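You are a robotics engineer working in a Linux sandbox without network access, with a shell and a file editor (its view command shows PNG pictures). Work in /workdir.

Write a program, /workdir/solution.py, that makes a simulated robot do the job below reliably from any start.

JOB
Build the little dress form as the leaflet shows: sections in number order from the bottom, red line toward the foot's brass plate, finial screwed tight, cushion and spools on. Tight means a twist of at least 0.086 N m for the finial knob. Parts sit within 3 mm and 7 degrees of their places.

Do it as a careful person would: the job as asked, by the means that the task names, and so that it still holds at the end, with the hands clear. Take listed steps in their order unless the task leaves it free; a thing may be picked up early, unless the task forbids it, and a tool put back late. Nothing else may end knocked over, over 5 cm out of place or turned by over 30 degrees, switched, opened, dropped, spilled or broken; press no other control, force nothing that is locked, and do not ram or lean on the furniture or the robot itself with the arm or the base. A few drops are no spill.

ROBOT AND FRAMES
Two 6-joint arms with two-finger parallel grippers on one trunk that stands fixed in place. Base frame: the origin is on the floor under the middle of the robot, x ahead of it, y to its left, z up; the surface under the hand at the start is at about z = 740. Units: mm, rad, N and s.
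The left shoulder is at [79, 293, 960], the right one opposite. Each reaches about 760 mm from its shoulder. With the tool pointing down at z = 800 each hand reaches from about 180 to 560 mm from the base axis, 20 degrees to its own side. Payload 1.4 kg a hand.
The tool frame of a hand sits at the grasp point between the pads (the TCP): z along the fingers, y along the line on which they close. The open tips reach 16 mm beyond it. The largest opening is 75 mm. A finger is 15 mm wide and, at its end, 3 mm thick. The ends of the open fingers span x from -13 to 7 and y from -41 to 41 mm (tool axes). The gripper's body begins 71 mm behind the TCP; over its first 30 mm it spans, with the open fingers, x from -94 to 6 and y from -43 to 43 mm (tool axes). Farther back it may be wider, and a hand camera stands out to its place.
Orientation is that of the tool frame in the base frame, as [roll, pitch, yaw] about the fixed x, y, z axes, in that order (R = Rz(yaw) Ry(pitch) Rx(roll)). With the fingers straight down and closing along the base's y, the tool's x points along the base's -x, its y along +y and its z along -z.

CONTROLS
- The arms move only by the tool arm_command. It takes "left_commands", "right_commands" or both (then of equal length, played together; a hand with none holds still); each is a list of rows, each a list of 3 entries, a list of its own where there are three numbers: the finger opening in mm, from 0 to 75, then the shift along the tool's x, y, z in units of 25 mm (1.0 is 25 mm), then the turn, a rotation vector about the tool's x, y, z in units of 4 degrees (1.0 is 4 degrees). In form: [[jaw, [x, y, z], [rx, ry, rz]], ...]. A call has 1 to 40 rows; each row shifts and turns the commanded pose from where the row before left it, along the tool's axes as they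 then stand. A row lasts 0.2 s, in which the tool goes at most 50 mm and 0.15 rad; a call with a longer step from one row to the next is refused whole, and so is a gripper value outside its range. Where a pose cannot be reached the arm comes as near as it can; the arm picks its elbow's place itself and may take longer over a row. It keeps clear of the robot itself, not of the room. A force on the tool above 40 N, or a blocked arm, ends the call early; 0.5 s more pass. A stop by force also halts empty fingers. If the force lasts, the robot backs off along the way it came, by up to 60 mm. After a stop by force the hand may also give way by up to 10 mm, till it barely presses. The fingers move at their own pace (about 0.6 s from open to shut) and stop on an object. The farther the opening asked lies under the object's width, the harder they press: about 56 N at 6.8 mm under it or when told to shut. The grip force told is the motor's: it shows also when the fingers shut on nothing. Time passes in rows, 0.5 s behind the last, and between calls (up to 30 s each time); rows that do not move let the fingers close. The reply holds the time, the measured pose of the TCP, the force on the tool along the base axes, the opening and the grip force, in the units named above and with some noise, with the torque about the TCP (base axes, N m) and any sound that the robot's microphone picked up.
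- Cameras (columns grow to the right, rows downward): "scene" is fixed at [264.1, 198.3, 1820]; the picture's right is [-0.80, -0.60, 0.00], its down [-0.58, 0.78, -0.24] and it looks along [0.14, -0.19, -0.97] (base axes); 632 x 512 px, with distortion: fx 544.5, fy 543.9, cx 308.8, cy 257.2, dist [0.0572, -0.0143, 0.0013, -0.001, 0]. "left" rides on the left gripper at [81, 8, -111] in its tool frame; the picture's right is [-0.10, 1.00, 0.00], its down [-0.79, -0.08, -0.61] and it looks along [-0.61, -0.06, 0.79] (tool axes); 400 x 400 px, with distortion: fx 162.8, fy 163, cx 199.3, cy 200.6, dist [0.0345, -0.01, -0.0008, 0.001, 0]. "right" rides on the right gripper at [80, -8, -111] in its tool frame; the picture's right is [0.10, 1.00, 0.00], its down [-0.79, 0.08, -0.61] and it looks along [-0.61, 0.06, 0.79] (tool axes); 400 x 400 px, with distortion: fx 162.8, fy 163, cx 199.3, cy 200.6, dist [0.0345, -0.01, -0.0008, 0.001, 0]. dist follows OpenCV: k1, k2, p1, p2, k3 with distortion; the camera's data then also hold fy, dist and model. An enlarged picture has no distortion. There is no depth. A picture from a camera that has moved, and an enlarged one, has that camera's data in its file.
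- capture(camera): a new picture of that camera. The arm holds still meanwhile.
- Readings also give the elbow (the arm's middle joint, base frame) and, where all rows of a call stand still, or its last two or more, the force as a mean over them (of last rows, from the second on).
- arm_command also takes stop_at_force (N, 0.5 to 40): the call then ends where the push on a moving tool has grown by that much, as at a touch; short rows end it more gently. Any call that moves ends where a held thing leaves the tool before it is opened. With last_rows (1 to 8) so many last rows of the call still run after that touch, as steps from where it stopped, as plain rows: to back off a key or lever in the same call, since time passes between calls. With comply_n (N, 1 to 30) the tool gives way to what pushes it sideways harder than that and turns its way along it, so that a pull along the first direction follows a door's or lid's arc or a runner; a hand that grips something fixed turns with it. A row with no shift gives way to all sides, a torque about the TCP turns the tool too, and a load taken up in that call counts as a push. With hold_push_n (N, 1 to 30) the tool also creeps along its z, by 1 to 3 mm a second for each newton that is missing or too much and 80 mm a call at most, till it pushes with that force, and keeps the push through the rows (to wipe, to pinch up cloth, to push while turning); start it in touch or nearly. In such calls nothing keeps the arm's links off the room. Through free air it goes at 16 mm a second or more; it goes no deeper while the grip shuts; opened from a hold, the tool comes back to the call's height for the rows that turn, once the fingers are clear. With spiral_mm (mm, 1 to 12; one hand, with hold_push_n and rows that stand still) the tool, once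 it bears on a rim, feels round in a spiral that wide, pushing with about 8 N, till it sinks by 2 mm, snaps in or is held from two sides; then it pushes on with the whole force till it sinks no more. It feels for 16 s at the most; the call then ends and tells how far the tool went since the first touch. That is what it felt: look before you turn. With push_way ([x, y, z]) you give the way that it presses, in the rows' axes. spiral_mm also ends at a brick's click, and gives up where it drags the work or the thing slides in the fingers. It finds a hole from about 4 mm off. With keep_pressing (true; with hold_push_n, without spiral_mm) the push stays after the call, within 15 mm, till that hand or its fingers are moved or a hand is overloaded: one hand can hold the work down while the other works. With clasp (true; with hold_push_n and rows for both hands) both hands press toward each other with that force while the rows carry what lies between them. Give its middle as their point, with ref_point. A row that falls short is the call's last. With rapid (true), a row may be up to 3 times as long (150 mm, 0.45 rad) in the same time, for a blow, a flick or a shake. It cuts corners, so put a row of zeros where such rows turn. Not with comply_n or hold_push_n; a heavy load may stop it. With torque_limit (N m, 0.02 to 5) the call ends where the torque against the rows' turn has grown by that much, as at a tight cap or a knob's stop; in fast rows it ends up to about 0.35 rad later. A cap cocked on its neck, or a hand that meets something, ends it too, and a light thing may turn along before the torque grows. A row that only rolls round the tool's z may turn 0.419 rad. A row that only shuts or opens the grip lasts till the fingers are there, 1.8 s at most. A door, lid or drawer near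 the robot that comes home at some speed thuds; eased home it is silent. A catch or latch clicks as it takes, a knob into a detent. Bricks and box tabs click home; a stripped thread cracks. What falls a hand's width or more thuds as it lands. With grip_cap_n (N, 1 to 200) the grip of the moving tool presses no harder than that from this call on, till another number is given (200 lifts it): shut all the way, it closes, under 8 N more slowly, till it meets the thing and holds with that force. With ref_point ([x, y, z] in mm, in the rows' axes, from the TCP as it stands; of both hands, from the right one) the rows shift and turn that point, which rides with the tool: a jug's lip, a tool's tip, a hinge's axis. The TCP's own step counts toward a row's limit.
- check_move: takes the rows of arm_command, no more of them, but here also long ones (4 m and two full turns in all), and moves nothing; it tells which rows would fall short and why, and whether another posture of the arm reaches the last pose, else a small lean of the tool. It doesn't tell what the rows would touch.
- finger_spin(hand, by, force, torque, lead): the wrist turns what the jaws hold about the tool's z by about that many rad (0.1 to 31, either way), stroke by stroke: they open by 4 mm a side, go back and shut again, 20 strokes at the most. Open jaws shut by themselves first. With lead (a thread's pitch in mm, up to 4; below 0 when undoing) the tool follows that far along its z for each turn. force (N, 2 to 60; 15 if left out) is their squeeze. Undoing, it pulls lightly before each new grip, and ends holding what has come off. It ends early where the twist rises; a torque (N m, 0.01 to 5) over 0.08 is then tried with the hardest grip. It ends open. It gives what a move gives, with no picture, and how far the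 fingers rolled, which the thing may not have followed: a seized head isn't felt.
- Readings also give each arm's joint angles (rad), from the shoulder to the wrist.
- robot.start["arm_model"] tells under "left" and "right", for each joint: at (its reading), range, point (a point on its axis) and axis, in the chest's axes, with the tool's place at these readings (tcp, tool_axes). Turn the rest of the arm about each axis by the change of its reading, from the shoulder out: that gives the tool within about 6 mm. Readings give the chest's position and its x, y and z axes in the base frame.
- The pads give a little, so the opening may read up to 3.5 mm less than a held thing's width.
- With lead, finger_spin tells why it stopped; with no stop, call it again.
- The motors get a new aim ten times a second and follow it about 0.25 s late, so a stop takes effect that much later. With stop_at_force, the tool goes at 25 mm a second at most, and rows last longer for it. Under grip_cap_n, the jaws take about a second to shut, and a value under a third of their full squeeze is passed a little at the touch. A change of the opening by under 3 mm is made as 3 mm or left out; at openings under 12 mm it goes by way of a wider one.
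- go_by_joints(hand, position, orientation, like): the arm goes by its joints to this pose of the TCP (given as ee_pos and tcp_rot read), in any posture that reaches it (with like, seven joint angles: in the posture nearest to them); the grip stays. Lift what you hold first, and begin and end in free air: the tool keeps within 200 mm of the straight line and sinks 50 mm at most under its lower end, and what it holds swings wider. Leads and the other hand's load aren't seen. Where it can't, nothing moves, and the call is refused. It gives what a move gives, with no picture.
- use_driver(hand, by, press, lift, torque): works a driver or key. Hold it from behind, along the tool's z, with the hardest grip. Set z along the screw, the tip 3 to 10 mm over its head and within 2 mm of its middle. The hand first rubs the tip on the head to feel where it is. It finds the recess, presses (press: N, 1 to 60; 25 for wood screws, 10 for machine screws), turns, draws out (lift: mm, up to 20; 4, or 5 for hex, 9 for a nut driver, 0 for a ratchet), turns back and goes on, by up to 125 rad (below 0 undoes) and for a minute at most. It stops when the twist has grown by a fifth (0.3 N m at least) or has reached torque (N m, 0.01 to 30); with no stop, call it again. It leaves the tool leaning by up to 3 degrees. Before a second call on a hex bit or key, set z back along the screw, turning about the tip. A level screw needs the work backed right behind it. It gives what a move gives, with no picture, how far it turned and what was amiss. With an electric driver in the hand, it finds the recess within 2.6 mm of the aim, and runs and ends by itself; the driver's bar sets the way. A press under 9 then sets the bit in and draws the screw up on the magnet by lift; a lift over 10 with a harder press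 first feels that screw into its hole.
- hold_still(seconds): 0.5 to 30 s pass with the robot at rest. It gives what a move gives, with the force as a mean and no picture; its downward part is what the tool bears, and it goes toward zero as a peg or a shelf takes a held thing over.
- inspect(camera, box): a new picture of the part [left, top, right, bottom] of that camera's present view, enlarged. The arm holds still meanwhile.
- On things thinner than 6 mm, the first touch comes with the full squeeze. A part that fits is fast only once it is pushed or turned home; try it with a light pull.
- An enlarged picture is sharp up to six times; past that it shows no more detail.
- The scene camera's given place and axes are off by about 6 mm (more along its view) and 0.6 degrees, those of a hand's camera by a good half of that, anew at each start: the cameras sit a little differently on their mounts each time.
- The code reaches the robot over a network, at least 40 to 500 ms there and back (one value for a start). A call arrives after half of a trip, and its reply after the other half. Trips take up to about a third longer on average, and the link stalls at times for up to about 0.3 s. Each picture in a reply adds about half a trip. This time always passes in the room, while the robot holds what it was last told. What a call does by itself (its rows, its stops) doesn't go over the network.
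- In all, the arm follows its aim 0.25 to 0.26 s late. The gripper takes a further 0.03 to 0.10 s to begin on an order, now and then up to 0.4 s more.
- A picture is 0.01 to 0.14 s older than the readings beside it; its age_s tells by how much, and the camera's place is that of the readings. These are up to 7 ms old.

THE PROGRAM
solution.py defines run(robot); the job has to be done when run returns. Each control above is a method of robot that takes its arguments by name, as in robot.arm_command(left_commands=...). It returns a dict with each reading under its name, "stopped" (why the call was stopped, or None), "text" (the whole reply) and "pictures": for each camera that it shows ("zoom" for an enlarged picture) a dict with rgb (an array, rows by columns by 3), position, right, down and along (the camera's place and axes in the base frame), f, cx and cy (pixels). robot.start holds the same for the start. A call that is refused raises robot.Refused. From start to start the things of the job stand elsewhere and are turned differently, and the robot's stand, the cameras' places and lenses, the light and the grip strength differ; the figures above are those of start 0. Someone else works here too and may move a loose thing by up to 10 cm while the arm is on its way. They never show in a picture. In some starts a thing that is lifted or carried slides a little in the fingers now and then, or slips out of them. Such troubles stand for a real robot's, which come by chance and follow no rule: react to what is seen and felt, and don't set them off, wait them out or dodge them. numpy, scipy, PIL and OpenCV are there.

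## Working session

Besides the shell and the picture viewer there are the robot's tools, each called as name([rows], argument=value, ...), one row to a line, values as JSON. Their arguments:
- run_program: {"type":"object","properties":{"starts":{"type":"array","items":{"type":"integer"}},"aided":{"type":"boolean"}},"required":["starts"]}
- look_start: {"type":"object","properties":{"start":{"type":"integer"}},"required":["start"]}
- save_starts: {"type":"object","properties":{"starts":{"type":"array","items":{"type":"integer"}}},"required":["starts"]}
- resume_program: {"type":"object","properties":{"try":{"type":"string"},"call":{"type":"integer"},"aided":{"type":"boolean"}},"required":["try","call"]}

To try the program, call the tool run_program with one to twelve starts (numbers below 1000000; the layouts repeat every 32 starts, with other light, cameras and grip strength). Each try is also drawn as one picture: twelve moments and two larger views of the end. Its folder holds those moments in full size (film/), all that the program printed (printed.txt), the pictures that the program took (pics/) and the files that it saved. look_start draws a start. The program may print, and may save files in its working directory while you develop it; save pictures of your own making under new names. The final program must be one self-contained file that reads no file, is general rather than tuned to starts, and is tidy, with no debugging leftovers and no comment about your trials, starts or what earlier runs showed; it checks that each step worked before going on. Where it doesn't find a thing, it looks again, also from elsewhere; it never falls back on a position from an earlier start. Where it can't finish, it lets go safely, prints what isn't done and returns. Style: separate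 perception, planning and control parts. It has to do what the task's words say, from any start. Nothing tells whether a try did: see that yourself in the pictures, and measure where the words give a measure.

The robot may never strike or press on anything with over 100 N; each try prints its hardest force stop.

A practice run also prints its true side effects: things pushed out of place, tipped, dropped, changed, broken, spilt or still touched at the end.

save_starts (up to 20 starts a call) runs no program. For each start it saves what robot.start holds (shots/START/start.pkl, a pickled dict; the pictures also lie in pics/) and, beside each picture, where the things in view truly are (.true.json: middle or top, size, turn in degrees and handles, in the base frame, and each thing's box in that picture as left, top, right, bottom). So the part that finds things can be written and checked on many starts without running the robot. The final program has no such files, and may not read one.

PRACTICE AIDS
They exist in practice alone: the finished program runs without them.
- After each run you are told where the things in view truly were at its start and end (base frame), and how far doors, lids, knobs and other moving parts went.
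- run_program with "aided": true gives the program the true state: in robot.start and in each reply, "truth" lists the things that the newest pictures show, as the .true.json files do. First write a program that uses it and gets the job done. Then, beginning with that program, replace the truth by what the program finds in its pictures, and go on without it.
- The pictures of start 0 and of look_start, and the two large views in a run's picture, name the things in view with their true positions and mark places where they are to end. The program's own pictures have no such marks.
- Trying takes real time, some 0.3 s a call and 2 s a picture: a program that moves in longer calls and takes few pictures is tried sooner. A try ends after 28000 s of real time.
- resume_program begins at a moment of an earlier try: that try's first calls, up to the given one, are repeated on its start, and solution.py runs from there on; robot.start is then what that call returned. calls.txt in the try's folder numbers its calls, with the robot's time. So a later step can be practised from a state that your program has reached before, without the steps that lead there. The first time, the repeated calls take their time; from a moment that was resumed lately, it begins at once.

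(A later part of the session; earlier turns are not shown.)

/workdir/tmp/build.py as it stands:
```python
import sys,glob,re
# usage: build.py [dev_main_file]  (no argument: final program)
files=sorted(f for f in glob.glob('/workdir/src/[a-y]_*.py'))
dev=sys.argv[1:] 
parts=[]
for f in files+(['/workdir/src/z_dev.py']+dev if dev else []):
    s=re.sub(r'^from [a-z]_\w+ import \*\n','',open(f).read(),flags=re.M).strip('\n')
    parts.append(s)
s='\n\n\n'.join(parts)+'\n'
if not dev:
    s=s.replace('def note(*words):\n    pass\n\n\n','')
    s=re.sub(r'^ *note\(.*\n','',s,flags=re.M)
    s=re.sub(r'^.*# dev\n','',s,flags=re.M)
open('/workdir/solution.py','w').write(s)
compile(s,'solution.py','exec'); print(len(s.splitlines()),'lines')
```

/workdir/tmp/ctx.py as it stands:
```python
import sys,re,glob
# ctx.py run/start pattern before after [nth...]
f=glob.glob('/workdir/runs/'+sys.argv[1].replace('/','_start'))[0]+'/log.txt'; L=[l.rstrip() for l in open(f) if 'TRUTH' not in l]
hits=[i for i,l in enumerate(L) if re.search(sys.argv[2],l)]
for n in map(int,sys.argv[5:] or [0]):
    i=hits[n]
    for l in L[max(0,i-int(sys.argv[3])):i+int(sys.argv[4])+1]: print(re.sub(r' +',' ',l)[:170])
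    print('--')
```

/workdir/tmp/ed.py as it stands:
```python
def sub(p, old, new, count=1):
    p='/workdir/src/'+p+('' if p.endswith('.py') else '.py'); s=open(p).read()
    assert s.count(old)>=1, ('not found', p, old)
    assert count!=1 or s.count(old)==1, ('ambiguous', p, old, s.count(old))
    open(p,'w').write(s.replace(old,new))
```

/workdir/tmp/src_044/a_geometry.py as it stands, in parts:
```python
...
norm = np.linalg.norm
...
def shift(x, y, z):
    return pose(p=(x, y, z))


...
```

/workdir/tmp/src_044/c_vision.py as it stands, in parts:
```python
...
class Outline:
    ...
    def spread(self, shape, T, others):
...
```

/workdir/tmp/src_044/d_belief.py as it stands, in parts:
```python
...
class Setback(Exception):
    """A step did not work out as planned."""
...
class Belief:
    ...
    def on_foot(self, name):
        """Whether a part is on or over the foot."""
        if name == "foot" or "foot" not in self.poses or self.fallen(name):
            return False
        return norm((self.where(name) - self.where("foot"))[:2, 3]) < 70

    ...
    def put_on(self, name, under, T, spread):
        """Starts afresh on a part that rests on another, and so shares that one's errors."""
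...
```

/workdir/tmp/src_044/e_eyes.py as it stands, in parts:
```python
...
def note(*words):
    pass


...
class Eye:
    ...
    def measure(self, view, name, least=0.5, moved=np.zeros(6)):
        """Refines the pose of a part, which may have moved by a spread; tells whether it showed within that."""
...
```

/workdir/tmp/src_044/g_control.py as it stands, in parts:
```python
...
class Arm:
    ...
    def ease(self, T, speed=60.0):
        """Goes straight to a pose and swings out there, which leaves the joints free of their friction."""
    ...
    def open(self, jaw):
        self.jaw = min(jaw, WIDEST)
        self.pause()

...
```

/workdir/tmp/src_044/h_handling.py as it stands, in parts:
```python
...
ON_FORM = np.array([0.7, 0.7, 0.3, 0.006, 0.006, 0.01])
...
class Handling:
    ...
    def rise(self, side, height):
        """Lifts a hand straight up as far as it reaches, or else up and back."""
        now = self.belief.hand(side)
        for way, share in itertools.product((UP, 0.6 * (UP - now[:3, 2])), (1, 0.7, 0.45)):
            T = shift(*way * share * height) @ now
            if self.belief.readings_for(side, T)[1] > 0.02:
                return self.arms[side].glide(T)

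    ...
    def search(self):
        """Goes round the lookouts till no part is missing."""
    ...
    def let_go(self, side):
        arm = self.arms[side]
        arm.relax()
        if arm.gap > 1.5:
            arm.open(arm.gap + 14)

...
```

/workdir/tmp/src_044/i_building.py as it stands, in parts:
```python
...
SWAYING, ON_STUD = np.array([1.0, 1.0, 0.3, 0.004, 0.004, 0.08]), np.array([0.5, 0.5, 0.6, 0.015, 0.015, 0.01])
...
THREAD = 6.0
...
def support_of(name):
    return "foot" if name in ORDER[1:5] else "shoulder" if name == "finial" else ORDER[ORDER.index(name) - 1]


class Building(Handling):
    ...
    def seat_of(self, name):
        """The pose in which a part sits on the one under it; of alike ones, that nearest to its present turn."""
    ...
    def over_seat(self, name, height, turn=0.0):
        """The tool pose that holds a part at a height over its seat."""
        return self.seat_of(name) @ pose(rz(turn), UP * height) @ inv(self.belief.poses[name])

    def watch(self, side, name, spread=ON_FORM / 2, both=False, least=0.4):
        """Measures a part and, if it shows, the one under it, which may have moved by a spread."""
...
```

```bash
cd /workdir; n=$(grep -n "===== add finial" runs/045_start338/log.txt | head -1 | cut -d: -f1); tail -n +$n runs/045_start338/log.txt | grep -v "measure \(section\|hem\|foot\|blue\|yellow\|cushion\|pole\)" | grep -A32 "down " | head -60 | cut -c1-150
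```

```text
[c685 p258 t1285] down 5.50 [-0.8 -0.3  4.9] force [0.  0.1 3.3] 
[c688 p259 t1290] measure finial q=0.70 n=111 px=0.26 True 0.82  chi=0
[c688 p259 t1290] measure shoulder q=0.46 n=99 px=0.28 True 1.55  chi=24
[c688 p259 t1290] seated [ 2.8 -0.9  4.3 -0.2 -0.5 -0. ] 
[c692 p260 t1294] measure finial q=0.86 n=146 px=0.27 True 2.34  chi=10
[c692 p260 t1294] measure shoulder q=0.39 n=93 px=0.29 False 1.05  chi=10
[c692 p260 t1294] left [ 2.6 -2.1 -0.9 -0.1 -0.2  0. ] 
[c692 p260 t1294] SETBACK the finial doesn't sit right 
[c696 p261 t1300] measure finial q=0.83 n=42 px=0.98 True 1.20  chi=1
[c696 p261 t1300] ===== add finial 
[c696 p261 t1300] plan finial fit left 3.99 0.76 0.01 
[c701 p262 t1312] measure finial q=0.96 n=274 px=0.17 True 2.57  chi=1
[c703 p264 t1312] measure finial q=0.90 n=143 px=0.31 True 0.81  chi=0
[c703 p264 t1312] measure shoulder q=0.64 n=152 px=0.31 False 1.44  chi=84
[c703 p264 t1312] left [ 1.6 -1.9 -0.8 -0.1 -0.4  0. ] 
[c703 p264 t1312] ===== fasten finial 
[c706 p265 t1317] measure shoulder q=0.81 n=177 px=0.30 True 4.04  chi=10
[c706 p265 t1317] measure finial q=0.90 n=147 px=0.28 True 1.08  chi=0
[c706 p265 t1317] twist 7.35 height 5.40 [-1.8  2.2 -1.7] 0.00 
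[c709 p266 t1322] measure shoulder q=0.76 n=159 px=0.26 True 4.03  chi=1
[c709 p266 t1322] measure finial q=0.80 n=155 px=0.24 True 1.05  chi=0
[c709 p266 t1322] twist 7.79 height 5.51 [ 0.   1.  -0.7] 0.00 
[c709 p266 t1322] knob [-1.6 -2.2  0.1] 
[c711 p267 t1326] measure shoulder q=0.79 n=172 px=0.26 True 3.82  chi=0
[c711 p267 t1326] measure finial q=0.82 n=154 px=0.25 True 1.04  chi=0
[c711 p267 t1326] twist 7.74 height 5.50 [-0.9  2.  -2. ] 0.06 
[c711 p267 t1326] knob [1.6 0.3 0.2] 
[c714 p268 t1330] measure shoulder q=0.86 n=207 px=0.27 True 3.98  chi=3
[c714 p268 t1330] measure finial q=0.76 n=123 px=0.25 True 1.06  chi=0
[c714 p268 t1330] twist 12.85 height 5.67 [ 1.5 -2.5  0.6] 0.03 
[c716 p269 t1332] measure shoulder q=0.86 n=210 px=0.29 True 3.97  chi=4
[c716 p269 t1332] measure finial q=0.67 n=100 px=0.26 True 1.06  chi=0
[c716 p269 t1332] twist 13.22 height 5.55 [ 0.  -0.5 -1. ] 0.07 
```

```bash
cd /workdir; for r in 045/332 045/337 045/339 044/244; do echo "== $r"; python3 tmp/ctx.py $r "SETBACK a pose" 30 14 | grep -v "measure" | cut -c1-150 | tail -12; done; python3 tmp/ctx.py 045/336 "sit right" 14 1 | cut -c1-150 | head -18
```

```text
== 045/332
[c602 p227 t1057] settle [-0.2 -0.9 -0.6]
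[c604 p228 t1058] at [ 0.4 -1.1 0.5]
[c605 p228 t1061] gripped section 7 gap 56.60 width 56.50 force [-2. 1. 2.6] moved [ 1.9 -0.7 2.3]
[c607 p229 t1062] lifted section 7 gap 54.50 force [ 0.5 0. -1.5] moved [ 1.6 0.5 -0.4 5.8 0.1 -0.2]
[c612 p231 t1072] SETBACK a pose is out of reach
[c621 p235 t1088] settle [ 0.2 -1.6 0.3]
[c622 p235 t1090] down [-0.1 -1.1 -0.5] [ 0. -0.3 2.9]
[c626 p236 t1094] ===== add section 7
[c626 p236 t1094] plan section 7 fit left 4.93 0.68 0.00
[c631 p238 t1104] settle [-1.3 -2.4 -2.5]
[c632 p238 t1108] settle [ 1.5 -0.3 0.5]
--
== 045/337
[c595 p209 t1179] gripped section 7 gap 56.70 width 56.50 force [-0.2 0.6 1.1] moved [ 0.6 -0.2 2.2]
[c597 p210 t1181] lifted section 7 gap 54.80 force [ 1. 0.7 -1.2] moved [-0.4 0.3 0. 5.1 0.2 -0.2]
[c597 p210 t1181] SETBACK a pose is out of reach
[c606 p214 t1196] settle [ 1.9 -3.6 1.6]
[c607 p214 t1201] settle [-1.1 0.6 -1. ]
[c609 p214 t1204] down [-0.7 1. 0.4] [-1.6 0.8 4.6]
[c613 p215 t1209] ===== add section 7
[c613 p215 t1209] plan section 7 fit right 4.52 0.68 0.00
[c618 p217 t1219] settle [-0.2 -2.7 -0.4]
[c619 p217 t1223] settle [-0.4 0.7 -1. ]
[c621 p218 t1224] at [ 0.7 -0.5 -0. ]
--
== 045/339
[c355 p142 t720] gripped section 7 gap 55.60 width 56.50 force [ 1.7 -0.8 1.2] moved [-0.1 0.4 -0.9]
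[c358 p143 t724] lifted section 7 gap 54.30 force [-0.3 -0.4 -1.9] moved [-0. 0.2 -3.1 3.6 -0.3 0.2]
[c358 p143 t724] SETBACK a pose is out of reach
[c369 p147 t745] settle [2.8 1.9 2.5]
[c370 p147 t750] settle [-1.7 -1. -2.9]
[c371 p147 t754] settle [ 0.8 -1. -0.4]
[c372 p147 t756] down [-1.9 0.6 -0.2] [-2.5 2.1 1.2]
[c376 p148 t761] ===== make_handy section 7
[c376 p148 t761] plan section 7 fit None inf None None
[c376 p148 t761] plan section 7 lift right 6.13 0.48 0.00
[c376 p148 t761] plan section 7 slide None inf None None
--
== 044/244
[c586 p215 t1024] again ease [-0.6 0.2 -0. ]
[c587 p215 t1026] gripped section 7 gap 56.00 width 56.50 force [-1.6 0.5 0.7] moved [-0.3 0.1 -0.8]
[c589 p216 t1028] lifted section 7 gap 54.80 force [ 0.1 0.6 -1.4] moved [-0.3 0.3 -1.1 3.7 -0.1 0.5]
[c589 p216 t1028] SETBACK a pose is out of reach
[c598 p220 t1042] settle [-0.3 -0.9 0.2]
[c599 p220 t1044] down [-1.1 -0.6 0.2] [ 1.6 -0.1 3.1]
[c603 p221 t1048] ===== add section 7
[c603 p221 t1048] plan section 7 fit left 4.52 0.48 0.01
[c608 p223 t1056] settle [ 1.3 -0.9 -0.4]
[c610 p224 t1058] at [-2.7 -0.1 -2.4]
[c611 p224 t1059] again glide [-2.3 -0.2 -1.7]
--
[c369 p142 t703] measure cushion q=0.77 n=188 px=0.27 True 0.87 chi=0
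[c369 p142 t703] measure foot q=0.73 n=51 px=0.27 True 0.97 chi=5
[c369 p142 t703] align [-1.3 -0.7 25.5 0.1 0.1 -0. ]
[c371 p143 t708] measure cushion q=0.78 n=176 px=0.27 True 0.87 chi=0
[c371 p143 t708] measure foot q=0.70 n=49 px=0.28 True 0.96 chi=6
[c371 p143 t708] align [-0.6 0.2 25.3 0.2 -0. 0. ]
[c372 p143 t714] down 17.50 [-3.2 1.2 11.4] force [ 0.9 -1.1 -0.6]
[c373 p143 t720] down -0.50 [-1.4 -0.6 0. ] force [-1.8 0.8 3.4]
[c375 p144 t722] measure cushion q=0.70 n=84 px=0.27 True 0.87 chi=1
[c375 p144 t722] measure foot q=0.65 n=39 px=0.27 True 1.24 chi=3
[c375 p144 t722] seated [-0.8 0.5 0.5 0.3 0.6 0. ]
[c379 p145 t727] measure cushion q=0.88 n=162 px=0.26 True 2.43 chi=5
[c379 p145 t727] measure foot q=0.72 n=58 px=0.26 True 1.21 chi=2
[c379 p145 t727] left [ 2.4 -1.4 -0.1 0.9 0.5 -0. ]
[c379 p145 t727] SETBACK the cushion doesn't sit right
[c382 p146 t731] measure foot q=0.73 n=153 px=0.89 True 1.16 chi=4
--
```

```bash
cd /workdir; cat > tmp/t70.py <<'E'
import glob,re,numpy as np,collections
D=collections.defaultdict(list)
for f in sorted(glob.glob('runs/04[1-5]_*/log.txt')):
    cur=None;left={}
    for l in open(f):
        m=re.search(r'===== add (.*?) *$',l)
        if m: cur=m.group(1)
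        m=re.search(r'\] left \[(.*)\]',l)
        if m:
            v=np.array(m.group(1).split(),float); D[cur].append(v); left[cur]=v
        m=re.search(r'review cushion \[(.*)\]',l)
        if m and 'cushion' in left:
            v=np.array(m.group(1).split(),float); D['pair'].append([np.hypot(*left['cushion'][:2]),np.hypot(*v[:2])])
for k,v in D.items():
    v=np.array(v)
    if k=='pair': print(np.round(v[np.argsort(-v[:,1])][:14].T,1)); continue
    r=np.hypot(v[:,0],v[:,1]); print(k,len(v),'lat top',np.round(np.sort(r)[-6:],1),'z',np.round(np.sort(v[:,2])[[0,1,-2,-1]],1),'rot',np.round(np.sort(np.linalg.norm(v[:,3:],axis=1))[-4:],1))
E
python3 tmp/t70.py; grep -n "cushion" src/b_shapes.py src/f_planning.py | cut -c1-170
```

```text
blue spool 61 lat top [1.5 1.7 1.7 1.9 2.5 9.8] z [-0.6 -0.3  1.   4.4] rot [0.9 0.9 2.3 9.9]
cushion 61 lat top [1.7 1.8 1.8 2.  2.8 3.6] z [-0.8 -0.7  0.3 11.5] rot [ 1.1  1.9  2.3 27.6]
yellow spool 59 lat top [1.5 1.5 1.6 1.7 1.8 2.1] z [-0.2 -0.2  0.8  1.1] rot [0.5 0.5 0.6 0.6]
pole 59 lat top [0.6 0.6 0.6 1.1 1.2 2.1] z [-0.5 -0.4  0.3  0.4] rot [0.9 0.9 1.  1.2]
hem board 58 lat top [1.3 1.3 1.5 1.6 1.7 1.9] z [-0.9 -0.6  0.1  0.3] rot [0.8 0.8 1.5 1.5]
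section 1 58 lat top [0.6 0.6 0.6 0.6 0.6 0.6] z [-0.6 -0.6  0.7  0.8] rot [0.9 0.9 0.9 1. ]
section 2 58 lat top [0.4 0.4 0.4 0.4 0.4 0.6] z [-0.8 -0.6 -0.  -0. ] rot [0.8 0.8 0.8 0.9]
section 3 58 lat top [0.9 1.  1.1 1.1 1.2 1.6] z [-0.4 -0.4  0.5  0.5] rot [0.7 0.8 0.8 0.8]
section 4 57 lat top [0.9 0.9 1.  1.  1.  1. ] z [-0.5 -0.4  0.2  0.3] rot [0.6 0.6 0.6 0.7]
section 5 57 lat top [0.8 0.8 0.9 1.  1.2 1.8] z [-0.5 -0.5  0.1  0.1] rot [0.7 0.8 0.9 1. ]
section 6 57 lat top [0.6 0.6 0.9 1.1 1.4 1.8] z [-0.6 -0.5  0.4  0.4] rot [0.8 0.8 0.8 1. ]
section 7 57 lat top [0.4 0.4 0.4 0.4 0.4 0.5] z [-0.7 -0.6  0.5  0.6] rot [0.6 0.7 0.7 0.9]
shoulder 57 lat top [0.6 0.6 0.8 0.9 0.9 1.5] z [-0.5 -0.5  0.2  0.2] rot [0.7 0.7 0.8 1.2]
neck 57 lat top [0.7 0.7 0.8 0.8 0.8 0.8] z [-0.4 -0.4  0.1  0.2] rot [0.4 0.4 0.4 0.5]
finial 59 lat top [2.3 2.4 2.5 3.3 3.4 3.8] z [-1.1 -0.9  0.2  0.2] rot [0.9 1.  1.3 1.4]
[[2.  1.4 1.6 0.6 1.8 1.3 1.1 0.9 1.  1.3 1.1 1.1 1.  1.1]
 [1.6 1.6 1.6 1.6 1.5 1.5 1.5 1.4 1.4 1.4 1.4 1.3 1.3 1.3]]
src/b_shapes.py:197:def cushion_shape():
src/b_shapes.py:227:    "foot": foot_shape(), "blue spool": spool_shape("blue"), "cushion": cushion_shape(),
src/b_shapes.py:231:ROUND = {"blue spool", "yellow spool", "cushion", "neck", "finial"}
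src/b_shapes.py:236:    shape, either_way_up = SHAPES[name], name in ("blue spool", "yellow spool", "cushion", "pole")
src/f_planning.py:8:PLACES = {"foot": (shift(0, 0, 0), 0.0), "blue spool": (shift(-PIN, 0, 12), 34.4), "cushion": (shift(0, 0, 12), 20.0),
src/f_planning.py:38:        "cushion": [Hold(3, 0), Hold(7, 1.5)],
src/f_planning.py:91:def hooks_of_cushion():
src/f_planning.py:92:    """Poses of a shut hand, rolled on its side, with a fingertip just over the far half of the cushion."""
src/f_planning.py:359:            grasps = grasps_of(name, side, False) if name == "foot" else hooks_of_cushion() if name == "cushion" else []
```

```bash
cd /workdir; sed -n 1,175p src/e_eyes.py
```

```text
from d_belief import *

# ======================================================================================================
# Perception: looking through a wrist camera
# ======================================================================================================

CELL = 2.5
MAP_X, MAP_Y = np.arange(100, 950, CELL), np.arange(-800, 800, CELL)
MAP_POINTS = np.stack(np.meshgrid(MAP_X, MAP_Y, [TABLE], indexing="ij"), -1)[:, :, 0]

# How unsure the first guess at a part is that may lie in any attitude.
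TUMBLED = np.array([10.0, 10.0, 10.0, 0.2, 0.2, 0.2])


def note(*words):
    pass


def cells_of(points):
    """The map's rows and columns under points."""
    cells = np.round((points[..., :2] - [MAP_X[0], MAP_Y[0]]) / CELL).astype(int)
    return tuple(np.moveaxis(np.clip(cells, 0, [len(MAP_X) - 1, len(MAP_Y) - 1]), -1, 0))


def around(spot, reach):
    return spot + np.pad(disc(reach, 4), ((0, 0), (0, 1)))


def relief(belief):
    """A map of how high the table and the known parts on it are, without the upper form."""
    heights = np.full(MAP_POINTS.shape[:2], TABLE)
    for name in set(belief.poses) - set(belief.holder):
        points = carry(belief.where(name), SHAPES[name].skin)
        points = points[points[:, 2] < TABLE + 60]
        np.maximum.at(heights, cells_of(points), points[:, 2])
    return ndimage.grey_closing(heights, 5)


def hovering(shape, poses, ground):
    """How far a shape, at one or many poses, is above a relief."""
    points = shape.patches @ np.swapaxes(poses[..., :3, :3], -1, -2) + poses[..., None, :3, 3]
    return (points[..., 2] - ground[cells_of(points)]).min(-1)


class Eye:
    """Takes the pictures of one wrist camera and turns them into beliefs."""

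    def __init__(self, robot, belief, arm):
        self.robot, self.belief, self.arm, self.side = robot, belief, arm, arm.side
        self.wide = View.of(robot.start["pictures"][self.side])
        self.felts, self.tried, self.records = [], [], []

    def develop(self, picture):
        self.arm.read_camera(pose(np.array([picture["right"], picture["down"], picture["along"]]).T,
                                  picture["position"]))
        return View.of(picture)

    def glance(self):
        self.arm.steady()
        self.wide = self.develop(self.robot.capture(camera=self.side)["pictures"][self.side])
        return self.wide

    def pixels(self, points):
        """Where points of the room show in the whole picture."""
        return self.wide.project(carry(inv(self.belief.camera(self.side)), points))

    def zoom(self, points, border):
        """An enlarged picture of the points with a border (mm) round them."""
        self.arm.steady()
        pixels = np.clip(self.pixels(points), 0, 400)
        distance = norm(np.mean(points, 0) - self.belief.camera(self.side)[:3, 3])
        middle = (pixels.min(0) + pixels.max(0)) / 2
        half = np.clip(np.ptp(pixels, axis=0).max() / 2 + border * self.wide.focal[0] / distance, 34, 199)
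        u, v = np.clip(middle, half, 400 - half)
        box = [int(u - half), int(v - half), int(u + half), int(v + half)]
        return self.develop(self.robot.inspect(camera=self.side, box=box)["pictures"]["zoom"])

    def hand_solids(self, gap=None):
        T = inv(self.belief.mount(self.side))
        return [(shape, T) for shape in PALM + finger_shapes(round(self.arm.gap if gap is None else gap))]

    def part_solids(self, *left_out):
        T = inv(self.belief.camera(self.side))
        return [(SHAPES[name], T @ self.belief.where(name)) for name in self.belief.poses if name not in left_out]

    @property
    def felt(self):
        return np.median(self.felts, 0)

    def learn_felt(self, view):
        """The felt's colour is the commonest one in the middle of the table."""
        points = MAP_POINTS[(abs(MAP_POINTS[..., 0] - 430) < 180) & (abs(MAP_POINTS[..., 1]) < 480)][::7]
        pixels = self.pixels(points)
        u, v = pixels[view.holds(pixels) & (pixels[:, 1] < 175)].astype(int).T
        if len(u) > 300:
            self.felts.append(np.median(colour_features(view.image[v, u]), 0))

    def check_fingers(self):
        """Seeks the open fingers in the picture, which tell how the camera sits; tells whether both showed plainly."""
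        tips = OPEN_FINGERS.vertices[OPEN_FINGERS.vertices[:, 2] > -25]
        view = self.zoom(carry(self.belief.hand(self.side), tips), 3)
        seen, slopes = self.belief.expect(self.side, None)
        doubt, palm = self.belief.doubt(slopes), [(shape, seen) for shape in PALM]
        slack = float(np.clip(3 * math.sqrt(doubt[0, 0]), 2, 7))
        sighting = max((Sighting(view, OPEN_FINGERS, seen, doubt, palm, False, slack, shift(0, 0, depth) @ seen)
                        for depth in (0, -6, 6)), key=lambda sighting: sighting.quality)
        note("fingers", self.side, sighting)
        return sighting.quality > 0.88 and self.belief.absorb(self.side, None, sighting)

    def before_felt(self, name):
        """Whether the camera has the felt close behind a part."""
        middle = carry(self.belief.where(name), SHAPES[name].middle)
        ray = middle - self.belief.camera(self.side)[:3, 3]
        return (middle[2] - TABLE) * norm(ray) < -130 * ray[2] and not self.belief.on_foot(name)

    def measure(self, view, name, least=0.5, moved=np.zeros(6)):
        """Refines the pose of a part, which may have moved by a spread; tells whether it showed within that."""
        before = self.belief.covariance.copy()
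        self.belief.loosen(name, moved)
        shape, (seen, slopes) = SHAPES[name], self.belief.expect(self.side, name)
        on_felt = self.before_felt(name)
        least *= 0.7 if name == "foot" or lean(self.belief.where(name)) > 1 else 1.0
        doubt, starts = self.belief.doubt(slopes), [seen]
        turn = (name not in ROUND) * math.sqrt(doubt[5, 5])
        spread = math.sqrt(np.trace(doubt[:3, :3]) + (np.trace(doubt[3:5, 3:5]) + turn ** 2) * shape.radius ** 2)
        if spread > (4 if on_felt else 8):
            colouring = Colouring(view, self.felt, self.hand_solids(), table_only=False)
            starts.append(colouring.climb(shape, seen, 2 * doubt)[0])
        if turn > 0.05 and not on_felt:
            starts += [seen @ pose(rz(sign * 1.5 * turn)) for sign in (1, -1)]
        others, slack = self.hand_solids() + self.part_solids(name), min(1.5 + 1.5 * spread, 6)
        sighting = max((Sighting(view, shape, seen, doubt, others, on_felt, slack, start) for start in starts),
                       key=lambda sighting: sighting.quality)
        ok = sighting.quality > least and sighting.support > 10 and self.belief.absorb(self.side, name, sighting)
        note("measure", name, sighting, ok, spread)
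        if not ok:
            self.belief.covariance = before
        return ok

    def in_sight(self, name):
        """The share of a part that the whole picture shows past the hand."""
        points = carry(self.belief.expect(self.side, name)[0], SHAPES[name].patches[::4])
        shown = self.wide.holds(self.wide.project(points), 3) & (points[:, 2] > 30)
        rays = points / np.maximum(points[:, 2:], 1)
        return np.mean(shown & (cast(rays, self.hand_solids())[0] > points[:, 2]))

    def table_masks(self, view, camera, height, hand, parts, fringe=0):
        """Which map cells, lifted to a height, show in a picture, which show felt, and which a known part.

        Things count as wider by a fringe of pixels.
        """
        points = carry(inv(camera), MAP_POINTS + UP * height)
        pixels = view.project(points)
        bare = felt_share(colour_features(cv2.GaussianBlur(view.image, (0, 0), 0.7)) - self.felt)
        layers = [view.silhouette(hand, 4 + fringe), ndimage.minimum_filter(bare, 2 * fringe + 1),
                  view.silhouette(parts, 2 + fringe)]
        layers = sample(np.dstack(layers).astype(np.float32), pixels)
        steep = camera[2, 3] - TABLE > 0.45 * norm(points, axis=2)
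        shown = view.holds(pixels, 2) & (points[..., 2] > 30) & (layers[..., 0] < 0.5) & steep
        return shown, shown & (layers[..., 1] > 0.5), shown & (layers[..., 2] > 0.5)

    def strangers(self, view):
        """Places and half widths of things on the felt that no known part explains.

        Large and near ones come first: they are hard to mistake, and they calibrate the arm for the others.
        """
        camera = self.belief.camera(self.side)
        shown, bare, known = self.table_masks(view, camera, 10, self.hand_solids(), self.part_solids())
        strange = shown & ~bare & ~known & hull_of(bare)
        depth = cv2.GaussianBlur(cv2.distanceTransform(strange.astype(np.uint8), cv2.DIST_L2, 5) * CELL, (0, 0), 1.5)

        def share(mask, reach):
            return cv2.blur(mask.astype(np.float32), (int(2 * reach / CELL),) * 2)

        peaks = (depth == ndimage.maximum_filter(depth, 15)) & (depth > 6.5) & (depth < 80)
```

```bash
cd /workdir; sed -n 30,167p src/d_belief.py
```

```text
    """A Kalman filter over the calibration of both arms and the poses of the parts."""

    def __init__(self):
        sizes = {**{side: len(ARM_USUAL) for side in SIDES}, **{name: 6 for name in SHAPES}}
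        ends = np.cumsum(list(sizes.values()))
        self.slot = {key: slice(end - size, end) for (key, size), end in zip(sizes.items(), ends)}
        self.covariance = np.diag(np.concatenate([ARM_SPREAD, ARM_SPREAD, np.zeros(6 * len(SHAPES))]) ** 2)
        self.arm = {side: ARM_USUAL.copy() for side in SIDES}
        self.q, self.pushed = {side: np.zeros(6) for side in SIDES}, {side: np.zeros(6) for side in SIDES}
        self.borne, self.poses, self.holder, self.met = dict.fromkeys(SIDES, 0.0), {}, {}, set()

    def read(self, side, q, lag, borne):
        """Takes in an arm's joint angles, how far they trail their command, and the weight that it bears."""
        kept = math.exp(-norm(q - self.q[side]) / 0.5)
        rest = np.arange(REST.start, REST.stop) + self.slot[side].start
        self.arm[side][REST] *= kept
        self.covariance[rest] *= kept
        self.covariance[:, rest] *= kept
        self.covariance[rest, rest] += (1 - kept ** 2) * ARM_SPREAD[REST] ** 2
        self.q[side], self.pushed[side], self.borne[side] = q, np.clip(lag / 0.004, -1, 1), borne

    def hand(self, side, q=None, pushed=None):
        """The true pose of a tool, now or at other joint readings."""
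        arm = self.arm[side]
        q = self.q[side] if q is None else q
        pushed = self.pushed[side] if pushed is None else pushed
        rest = arm[REST] * math.exp(-norm(q - self.q[side]) / 0.5)
        torques = gravity_torques(*chain(side, q), self.borne[side])
        true = q + arm[OFFSET] + arm[SAG] * torques + arm[PLAY] * pushed + rest
        return shift(*SHOULDER[side]) @ nudge(arm[STAND]) @ shift(*-SHOULDER[side]) @ forward(side, true)

    def mount(self, side):
        return MOUNT[side] @ nudge(self.arm[side][SEAT])

    def camera(self, side):
        return self.hand(side) @ self.mount(side)

    def readings_for(self, side, T):
        """The joint readings at which the tool truly has the pose T, and their margin to the limits."""
        told = T
        for _ in range(3):
            q = joints(side, told)[0]
            told = forward(side, q) @ inv(self.hand(side, q)) @ T
        return joints(side, told)

    def where(self, name):
        if name not in self.poses:
            raise Setback(f"the {name} has gone from its place")
        return self.hand(self.holder[name]) @ self.poses[name] if name in self.holder else self.poses[name]

    @property
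    def lost(self):
        return self.met - set(self.poses)

    def fallen(self, name):
        return name not in self.holder and lean(self.poses[name]) > 0.5

    def on_foot(self, name):
        """Whether a part is on or over the foot."""
        if name == "foot" or "foot" not in self.poses or self.fallen(name):
            return False
        return norm((self.where(name) - self.where("foot"))[:2, 3]) < 70

    def put(self, name, T, spread, holder=None):
        """Starts afresh on a part; a held part's pose is given in the tool's frame."""
        self.forget(name)
        self.poses[name] = T
        self.met.add(name)
        if holder:
            self.holder[name] = holder
        slot = self.slot[name]
        self.covariance[slot], self.covariance[:, slot] = 0, 0
        self.loosen(name, spread + FALLEN * self.fallen(name))

    def put_on(self, name, under, T, spread):
        """Starts afresh on a part that rests on another, and so shares that one's errors."""
        self.put(name, T, spread)
        own, other, carried = self.slot[name], self.slot[under], adjoint(inv(T) @ self.poses[under])
        shared = carried @ self.covariance[other]
        self.covariance[own] += shared
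        self.covariance[:, own] += shared.T
        self.covariance[own, own] += shared[:, other] @ carried.T

    def loosen(self, name, spread):
        """Allows for a part having moved. The pole's turn, which hardly shows, is kept by fingers and socket."""
        if name == "pole" and (name in self.holder or self.on_foot(name)):
            spread = spread * [1, 1, 1, 1, 1, 0]
        shape = SHAPES[name]
        level = adjoint(pose(self.poses[name][:3, :3].T, shape.middle) if self.fallen(name) else np.eye(4))
        self.covariance[self.slot[name], self.slot[name]] += level @ np.diag(np.square(spread)) @ level.T

    def forget(self, name):
        self.poses.pop(name, None)
        self.holder.pop(name, None)

    def hand_slopes(self, side):
        """How the state twists a tool, in the base frame."""
        T, points, axes = chain(side, self.q[side])
        screws = np.hstack([np.cross(points, axes), axes]).T
        slopes = np.zeros((6, len(self.covariance)))
        slopes[:, self.slot[side]] = np.hstack([
            screws, screws * gravity_torques(T, points, axes, self.borne[side]), screws * self.pushed[side], screws,
            adjoint(shift(*SHOULDER[side])), np.zeros((6, 6))])
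        return slopes

    def expect(self, side, name):
        """The pose of a part (None: of the hand itself) in a camera, and how the state twists it."""
        T = self.hand(side) if name is None else self.where(name)
        seen = inv(self.camera(side)) @ T
        slopes = np.zeros((6, len(self.covariance)))
        if name is not None:
            moved = self.hand_slopes(self.holder[name]) if name in self.holder else 0
            slopes = adjoint(inv(T)) @ (moved - self.hand_slopes(side))
            slopes[:, self.slot[name]] = np.eye(6)
        slopes[:, self.slot[side]][:, SEAT] = -adjoint(inv(seen))
        return seen, slopes

    def doubt(self, slopes):
        return slopes @ self.covariance @ slopes.T

    def absorb(self, side, name, sighting, gate=40.0):
        """Corrects the state by a sighting, unless that is too unlikely; tells whether it did."""
        expected, slopes = self.expect(side, name)
        change, noise = sighting.measurement(expected)
        noise[5, 5] += 1.0 if name in ROUND else 0.0
        weight = np.linalg.inv(self.doubt(slopes) + noise)
        self.surprise = change @ weight @ change  # dev
        if change @ weight @ change > gate:
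            return False
        shared = self.covariance @ slopes.T
        step = shared @ weight @ change
        self.covariance -= shared @ weight @ shared.T
        self.covariance = (self.covariance + self.covariance.T) / 2
        for key in SIDES:
            self.arm[key] += step[self.slot[key]]
        for key in self.poses:
            self.poses[key] = self.poses[key] @ nudge(step[self.slot[key]])
        return True
```

```bash
cd /workdir; cp -r src tmp/src_045; cd tmp; cat > e46.py <<'E'
from ed import sub
sub('i_building','''    def watch(self, side, name, spread=ON_FORM / 2, both=False, least=0.4):
        """Measures a part and, if it shows, the one under it, which may have moved by a spread."""
''','''    def watch(self, side, name, scales=(0.5, 2), least=0.4):
        """Measures a part, and the one under it with ever more allowance for a move; tells whether that one shows."""
''')
sub('i_building','''        if not any(eye.measure(view, under, 0.4, spread * scale) for scale in ((1, 3, 8) if both else (1,))) and both:
            raise Setback(f"the {under} doesn't show where it should")
''','''        spread = SWAYING if name == "finial" else ON_FORM
        return any(eye.measure(view, under, 0.4, spread * scale) for scale in scales)
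''')
sub('i_building','''            self.arms[side].ease(self.over_seat(name, height))
            self.watch(side, name)
''','''            self.arms[side].ease(self.over_seat(name, height))
            self.watch(side, name, (0.5,))
''')
sub('i_building','''        self.watch(side, name, ON_FORM * 2, both=True)
''','''        if not self.watch(side, name, (2, 6, 16)):
            raise Setback(f"the {support_of(name)} doesn't show where it should")
''')
sub('i_building','''        seat = self.seat_of(name) @ shift(0, 0, floor)
        self.let_go(side)
        belief.put_on(name, support_of(name), seat, ON_FORM * 2)
        self.rise(side, 28)
        if not self.seated(side, name):
            raise Setback(f"the {name} doesn't sit right")

    def seated(self, side, name):
        """Whether a part that has been let go plainly shows on its seat."""
        self.watch(side, name, least=0.55)
        offset = self.offset(name) - [0, 0, THREAD * (name == "finial"), 0, 0, 0]
        note("left", offset * [1, 1, 1, 57, 57, 57])
        return norm(offset[:2]) < 2.5 and abs(offset[2]) < 2.0 and norm(offset[3:]) < 0.1
''','''        self.leave(side, name, floor)
        if not self.seated(side, name):
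            raise Setback(f"the {name} doesn't sit right")

    def leave(self, side, name, height):
        """Lets go of a part that has come down to a height over its seat."""
        T = self.seat_of(name) @ shift(0, 0, height)
        self.let_go(side)
        self.belief.put_on(name, support_of(name), T, ON_FORM * 2)
        self.rise(side, 28)

    def threaded(self):
        """Whether the finial is so far down its stud that it would lift the shoulder with it."""
        if "neck" not in self.built or not self.belief.on_foot("finial"):
            return False
        offset = self.offset("finial")
        return norm(offset[:2]) < 6 and offset[2] < THREAD + 1.5 and norm(offset[3:]) < 0.15

    def seated(self, side, name):
        """Whether a part that has been let go plainly shows on its seat, or the finial on its thread."""
        self.watch(side, name, least=0.55)
        offset = self.offset(name)
        note("left", offset * [1, 1, 1, 57, 57, 57])
        if name == "finial":
            return self.threaded()
        return norm(offset[:2]) < 2.5 and abs(offset[2]) < 2.0 and norm(offset[3:]) < 0.1

    def recover(self):
        if "finial" in self.belief.holder and self.threaded():
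            self.leave(self.busy, "finial", THREAD)
        super().recover()
''')
E
python3 e46.py; cd ..; grep -n "watch(" src/*.py; cat tmp/mkck.py; cat tmp/main_all.py; ls runs/045_start332/ck_* | tail -8
```

```text
src/i_building.py:48:    def watch(self, side, name, scales=(0.5, 2), least=0.4):
src/i_building.py:65:            self.watch(side, name, (0.5,))
src/i_building.py:90:        if not self.watch(side, name, (2, 6, 16)):
src/i_building.py:97:            self.watch(side, name)
src/i_building.py:126:        self.watch(side, name, least=0.55)
# mkck.py RUN/START CALL [src] : makes (or finds) a checkpoint at a step boundary and points resume_<start>.txt at it
import sys; sys.path.insert(0,'/workdir/tmp')
from replay import *
run,call=sys.argv[1],int(sys.argv[2]); d='/workdir/runs/'+run.replace('/','_start')
if not glob.glob(d+'/ck_%04d*'%call):
    job,r,Z=load(run,call,sys.argv[3] if len(sys.argv)>3 else '/workdir/tmp/src_'+run[:3],10**9,True)
    old=Z.Job.next_step
    def ns(self):
        if r.n>=call:
            assert r.n==call,r.n
            os.chdir(d); Z.save(job,r,'made',0); raise Done('saved')
        return old(self)
    Z.Job.next_step=ns; go(job)
f=glob.glob(d+'/ck_%04d*'%call)[0]; open('/workdir/tmp/resume_%s.txt'%run.split('/')[1],'w').write(f); print(f)
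def dev_main(job, r):
    run_all(job, r)
runs/045_start332/ck_0872_find_finial.pkl
runs/045_start332/ck_0983_find_finial.pkl
runs/045_start332/ck_1093_find_finial.pkl
runs/045_start332/ck_1197_find_finial.pkl
runs/045_start332/ck_1305_find_finial.pkl
runs/045_start332/ck_1393_find_finial.pkl
runs/045_start332/ck_1501_find_finial.pkl
runs/045_start332/ck_1604_find_finial.pkl
```

```bash
cd /workdir; python3 tmp/build.py tmp/main_all.py; ls runs/045_start332/ck_07*; python3 tmp/mkck.py 045/332 704
```

```text
2671 lines
runs/045_start332/ck_0704_add_finial.pkl
runs/045_start332/ck_0735_add_finial.pkl
runs/045_start332/ck_0772_find_finial.pkl
/workdir/runs/045_start332/ck_0704_add_finial.pkl
```

resume_program(try="045_start332", call=704)

```text
start 332: the program ran to its end; ended at 1775 s after 314 calls; force stops 0; side effects: none; picture: runs/046_start332/film.png
truly, at the start (base frame, mm): iron foot middle [514.0, 27.0, 763.0], turned -85.0 degrees; pin cushion ring middle [637.0, 79.0, 750.0], turned -147.0 degrees; turned pole middle [476.0, 372.0, 786.0], turned 65.0 degrees; hem board middle [373.0, -241.0, 753.0], turned 131.0 degrees; hem section middle [434.0, -430.0, 754.0], turned 163.0 degrees; hip section middle [330.0, 60.0, 754.0], turned 35.0 degrees; seat section middle [320.0, -389.0, 755.0], turned 137.0 degrees; belly section middle [674.0, 314.0, 754.0], turned -103.0 degrees; waist section middle [601.0, -185.0, 754.0], turned -53.0 degrees; rib section middle [393.0, 375.0, 754.0], turned -10.0 degrees; bust section middle [332.0, -118.0, 754.0], turned 14.0 degrees; shoulder section middle [381.0, 184.0, 763.0], turned 4.0 degrees; neck piece middle [615.0, -396.0, 749.0], turned 171.0 degrees; short thread spool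 middle [626.0, -268.0, 756.0], turned 101.0 degrees; short thread spool middle [458.0, -260.0, 756.0], turned -142.0 degrees; finial knob middle [655.0, 1.0, 754.0], turned 43.0 degrees
truly, at the end (base frame, mm): iron foot middle [337.0, -4.0, 763.0], turned -91.0 degrees; pin cushion ring middle [337.0, -3.0, 762.0], turned 128.0 degrees; turned pole middle [338.0, -4.0, 800.0], turned -1.0 degrees; hem board middle [339.0, -4.0, 847.0], turned -90.0 degrees; hem section middle [340.0, -4.0, 866.0], turned -90.0 degrees; hip section middle [340.0, -4.0, 887.0], turned -91.0 degrees; seat section middle [340.0, -4.0, 908.0], turned -91.0 degrees; belly section middle [338.0, -3.0, 929.0], turned -91.0 degrees; waist section middle [337.0, -4.0, 950.0], turned -91.0 degrees; rib section middle [333.0, -3.0, 971.0], turned -91.0 degrees; bust section middle [333.0, -4.0, 992.0], turned -91.0 degrees; shoulder section middle [336.0, -4.0, 1022.0], turned -91.0 degrees; neck piece middle [338.0, -4.0, 1028.0], turned -120.0 degrees; short thread spool middle [338.0, 58.0, 768.0], turned 143.0 degrees; short thread spool middle [336.0, -67.0, 768.0], turned -92.0 degrees; finial knob middle [337.0, -4.0, 1051.0], turned 106.0 degrees
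The dress form is built and its finial is tight.
```

```bash
cd /workdir; grep -n "left \|seated\|LOADED\|centring\|SETBACK" runs/046_start332/log.txt | cut -c1-140 | tail; grep -B3 -A3 "seated" runs/046_start332/log.txt | cut -c1-140 | head -14
```

```text
21:[c725 p8 t1296] seated [ 1.4  0.4  5.5  0.  -0.7  0. ] 
24:[c729 p9 t1300] left [ 0.1  0.1  5.7  0.1 -0.3  0. ] 
352:[c964 p104 t1704] LOADED 24.20 0.15 0.04 False 
369:[c976 p109 t1718] LOADED 30.51 0.21 0.04 True 
416:[c1006 p123 t1753] centring [-2.8 -0.7] [1.1 0.2] 
420:[c1008 p124 t1758] centring [ 0.2 -0.8] [-1.9  0.3] 
424:[c1010 p125 t1762] centring [-0.7  0.1] [-1.  -0.5] 
[c722 p7 t1291] down 5.50 [-2.6  1.6  6. ] force [ 0.3 -0.5  0.6] 
[c725 p8 t1296] measure finial q=0.73 n=110 px=0.28 True 0.82  chi=1
[c725 p8 t1296] measure shoulder q=0.57 n=121 px=0.28 True 2.42  chi=21
[c725 p8 t1296] seated [ 1.4  0.4  5.5  0.  -0.7  0. ] 
[c729 p9 t1300] measure finial q=0.87 n=132 px=0.31 True 2.36  chi=2
[c729 p9 t1300] measure shoulder q=0.73 n=139 px=0.31 True 2.09  chi=7
[c729 p9 t1300] left [ 0.1  0.1  5.7  0.1 -0.3  0. ] 
```

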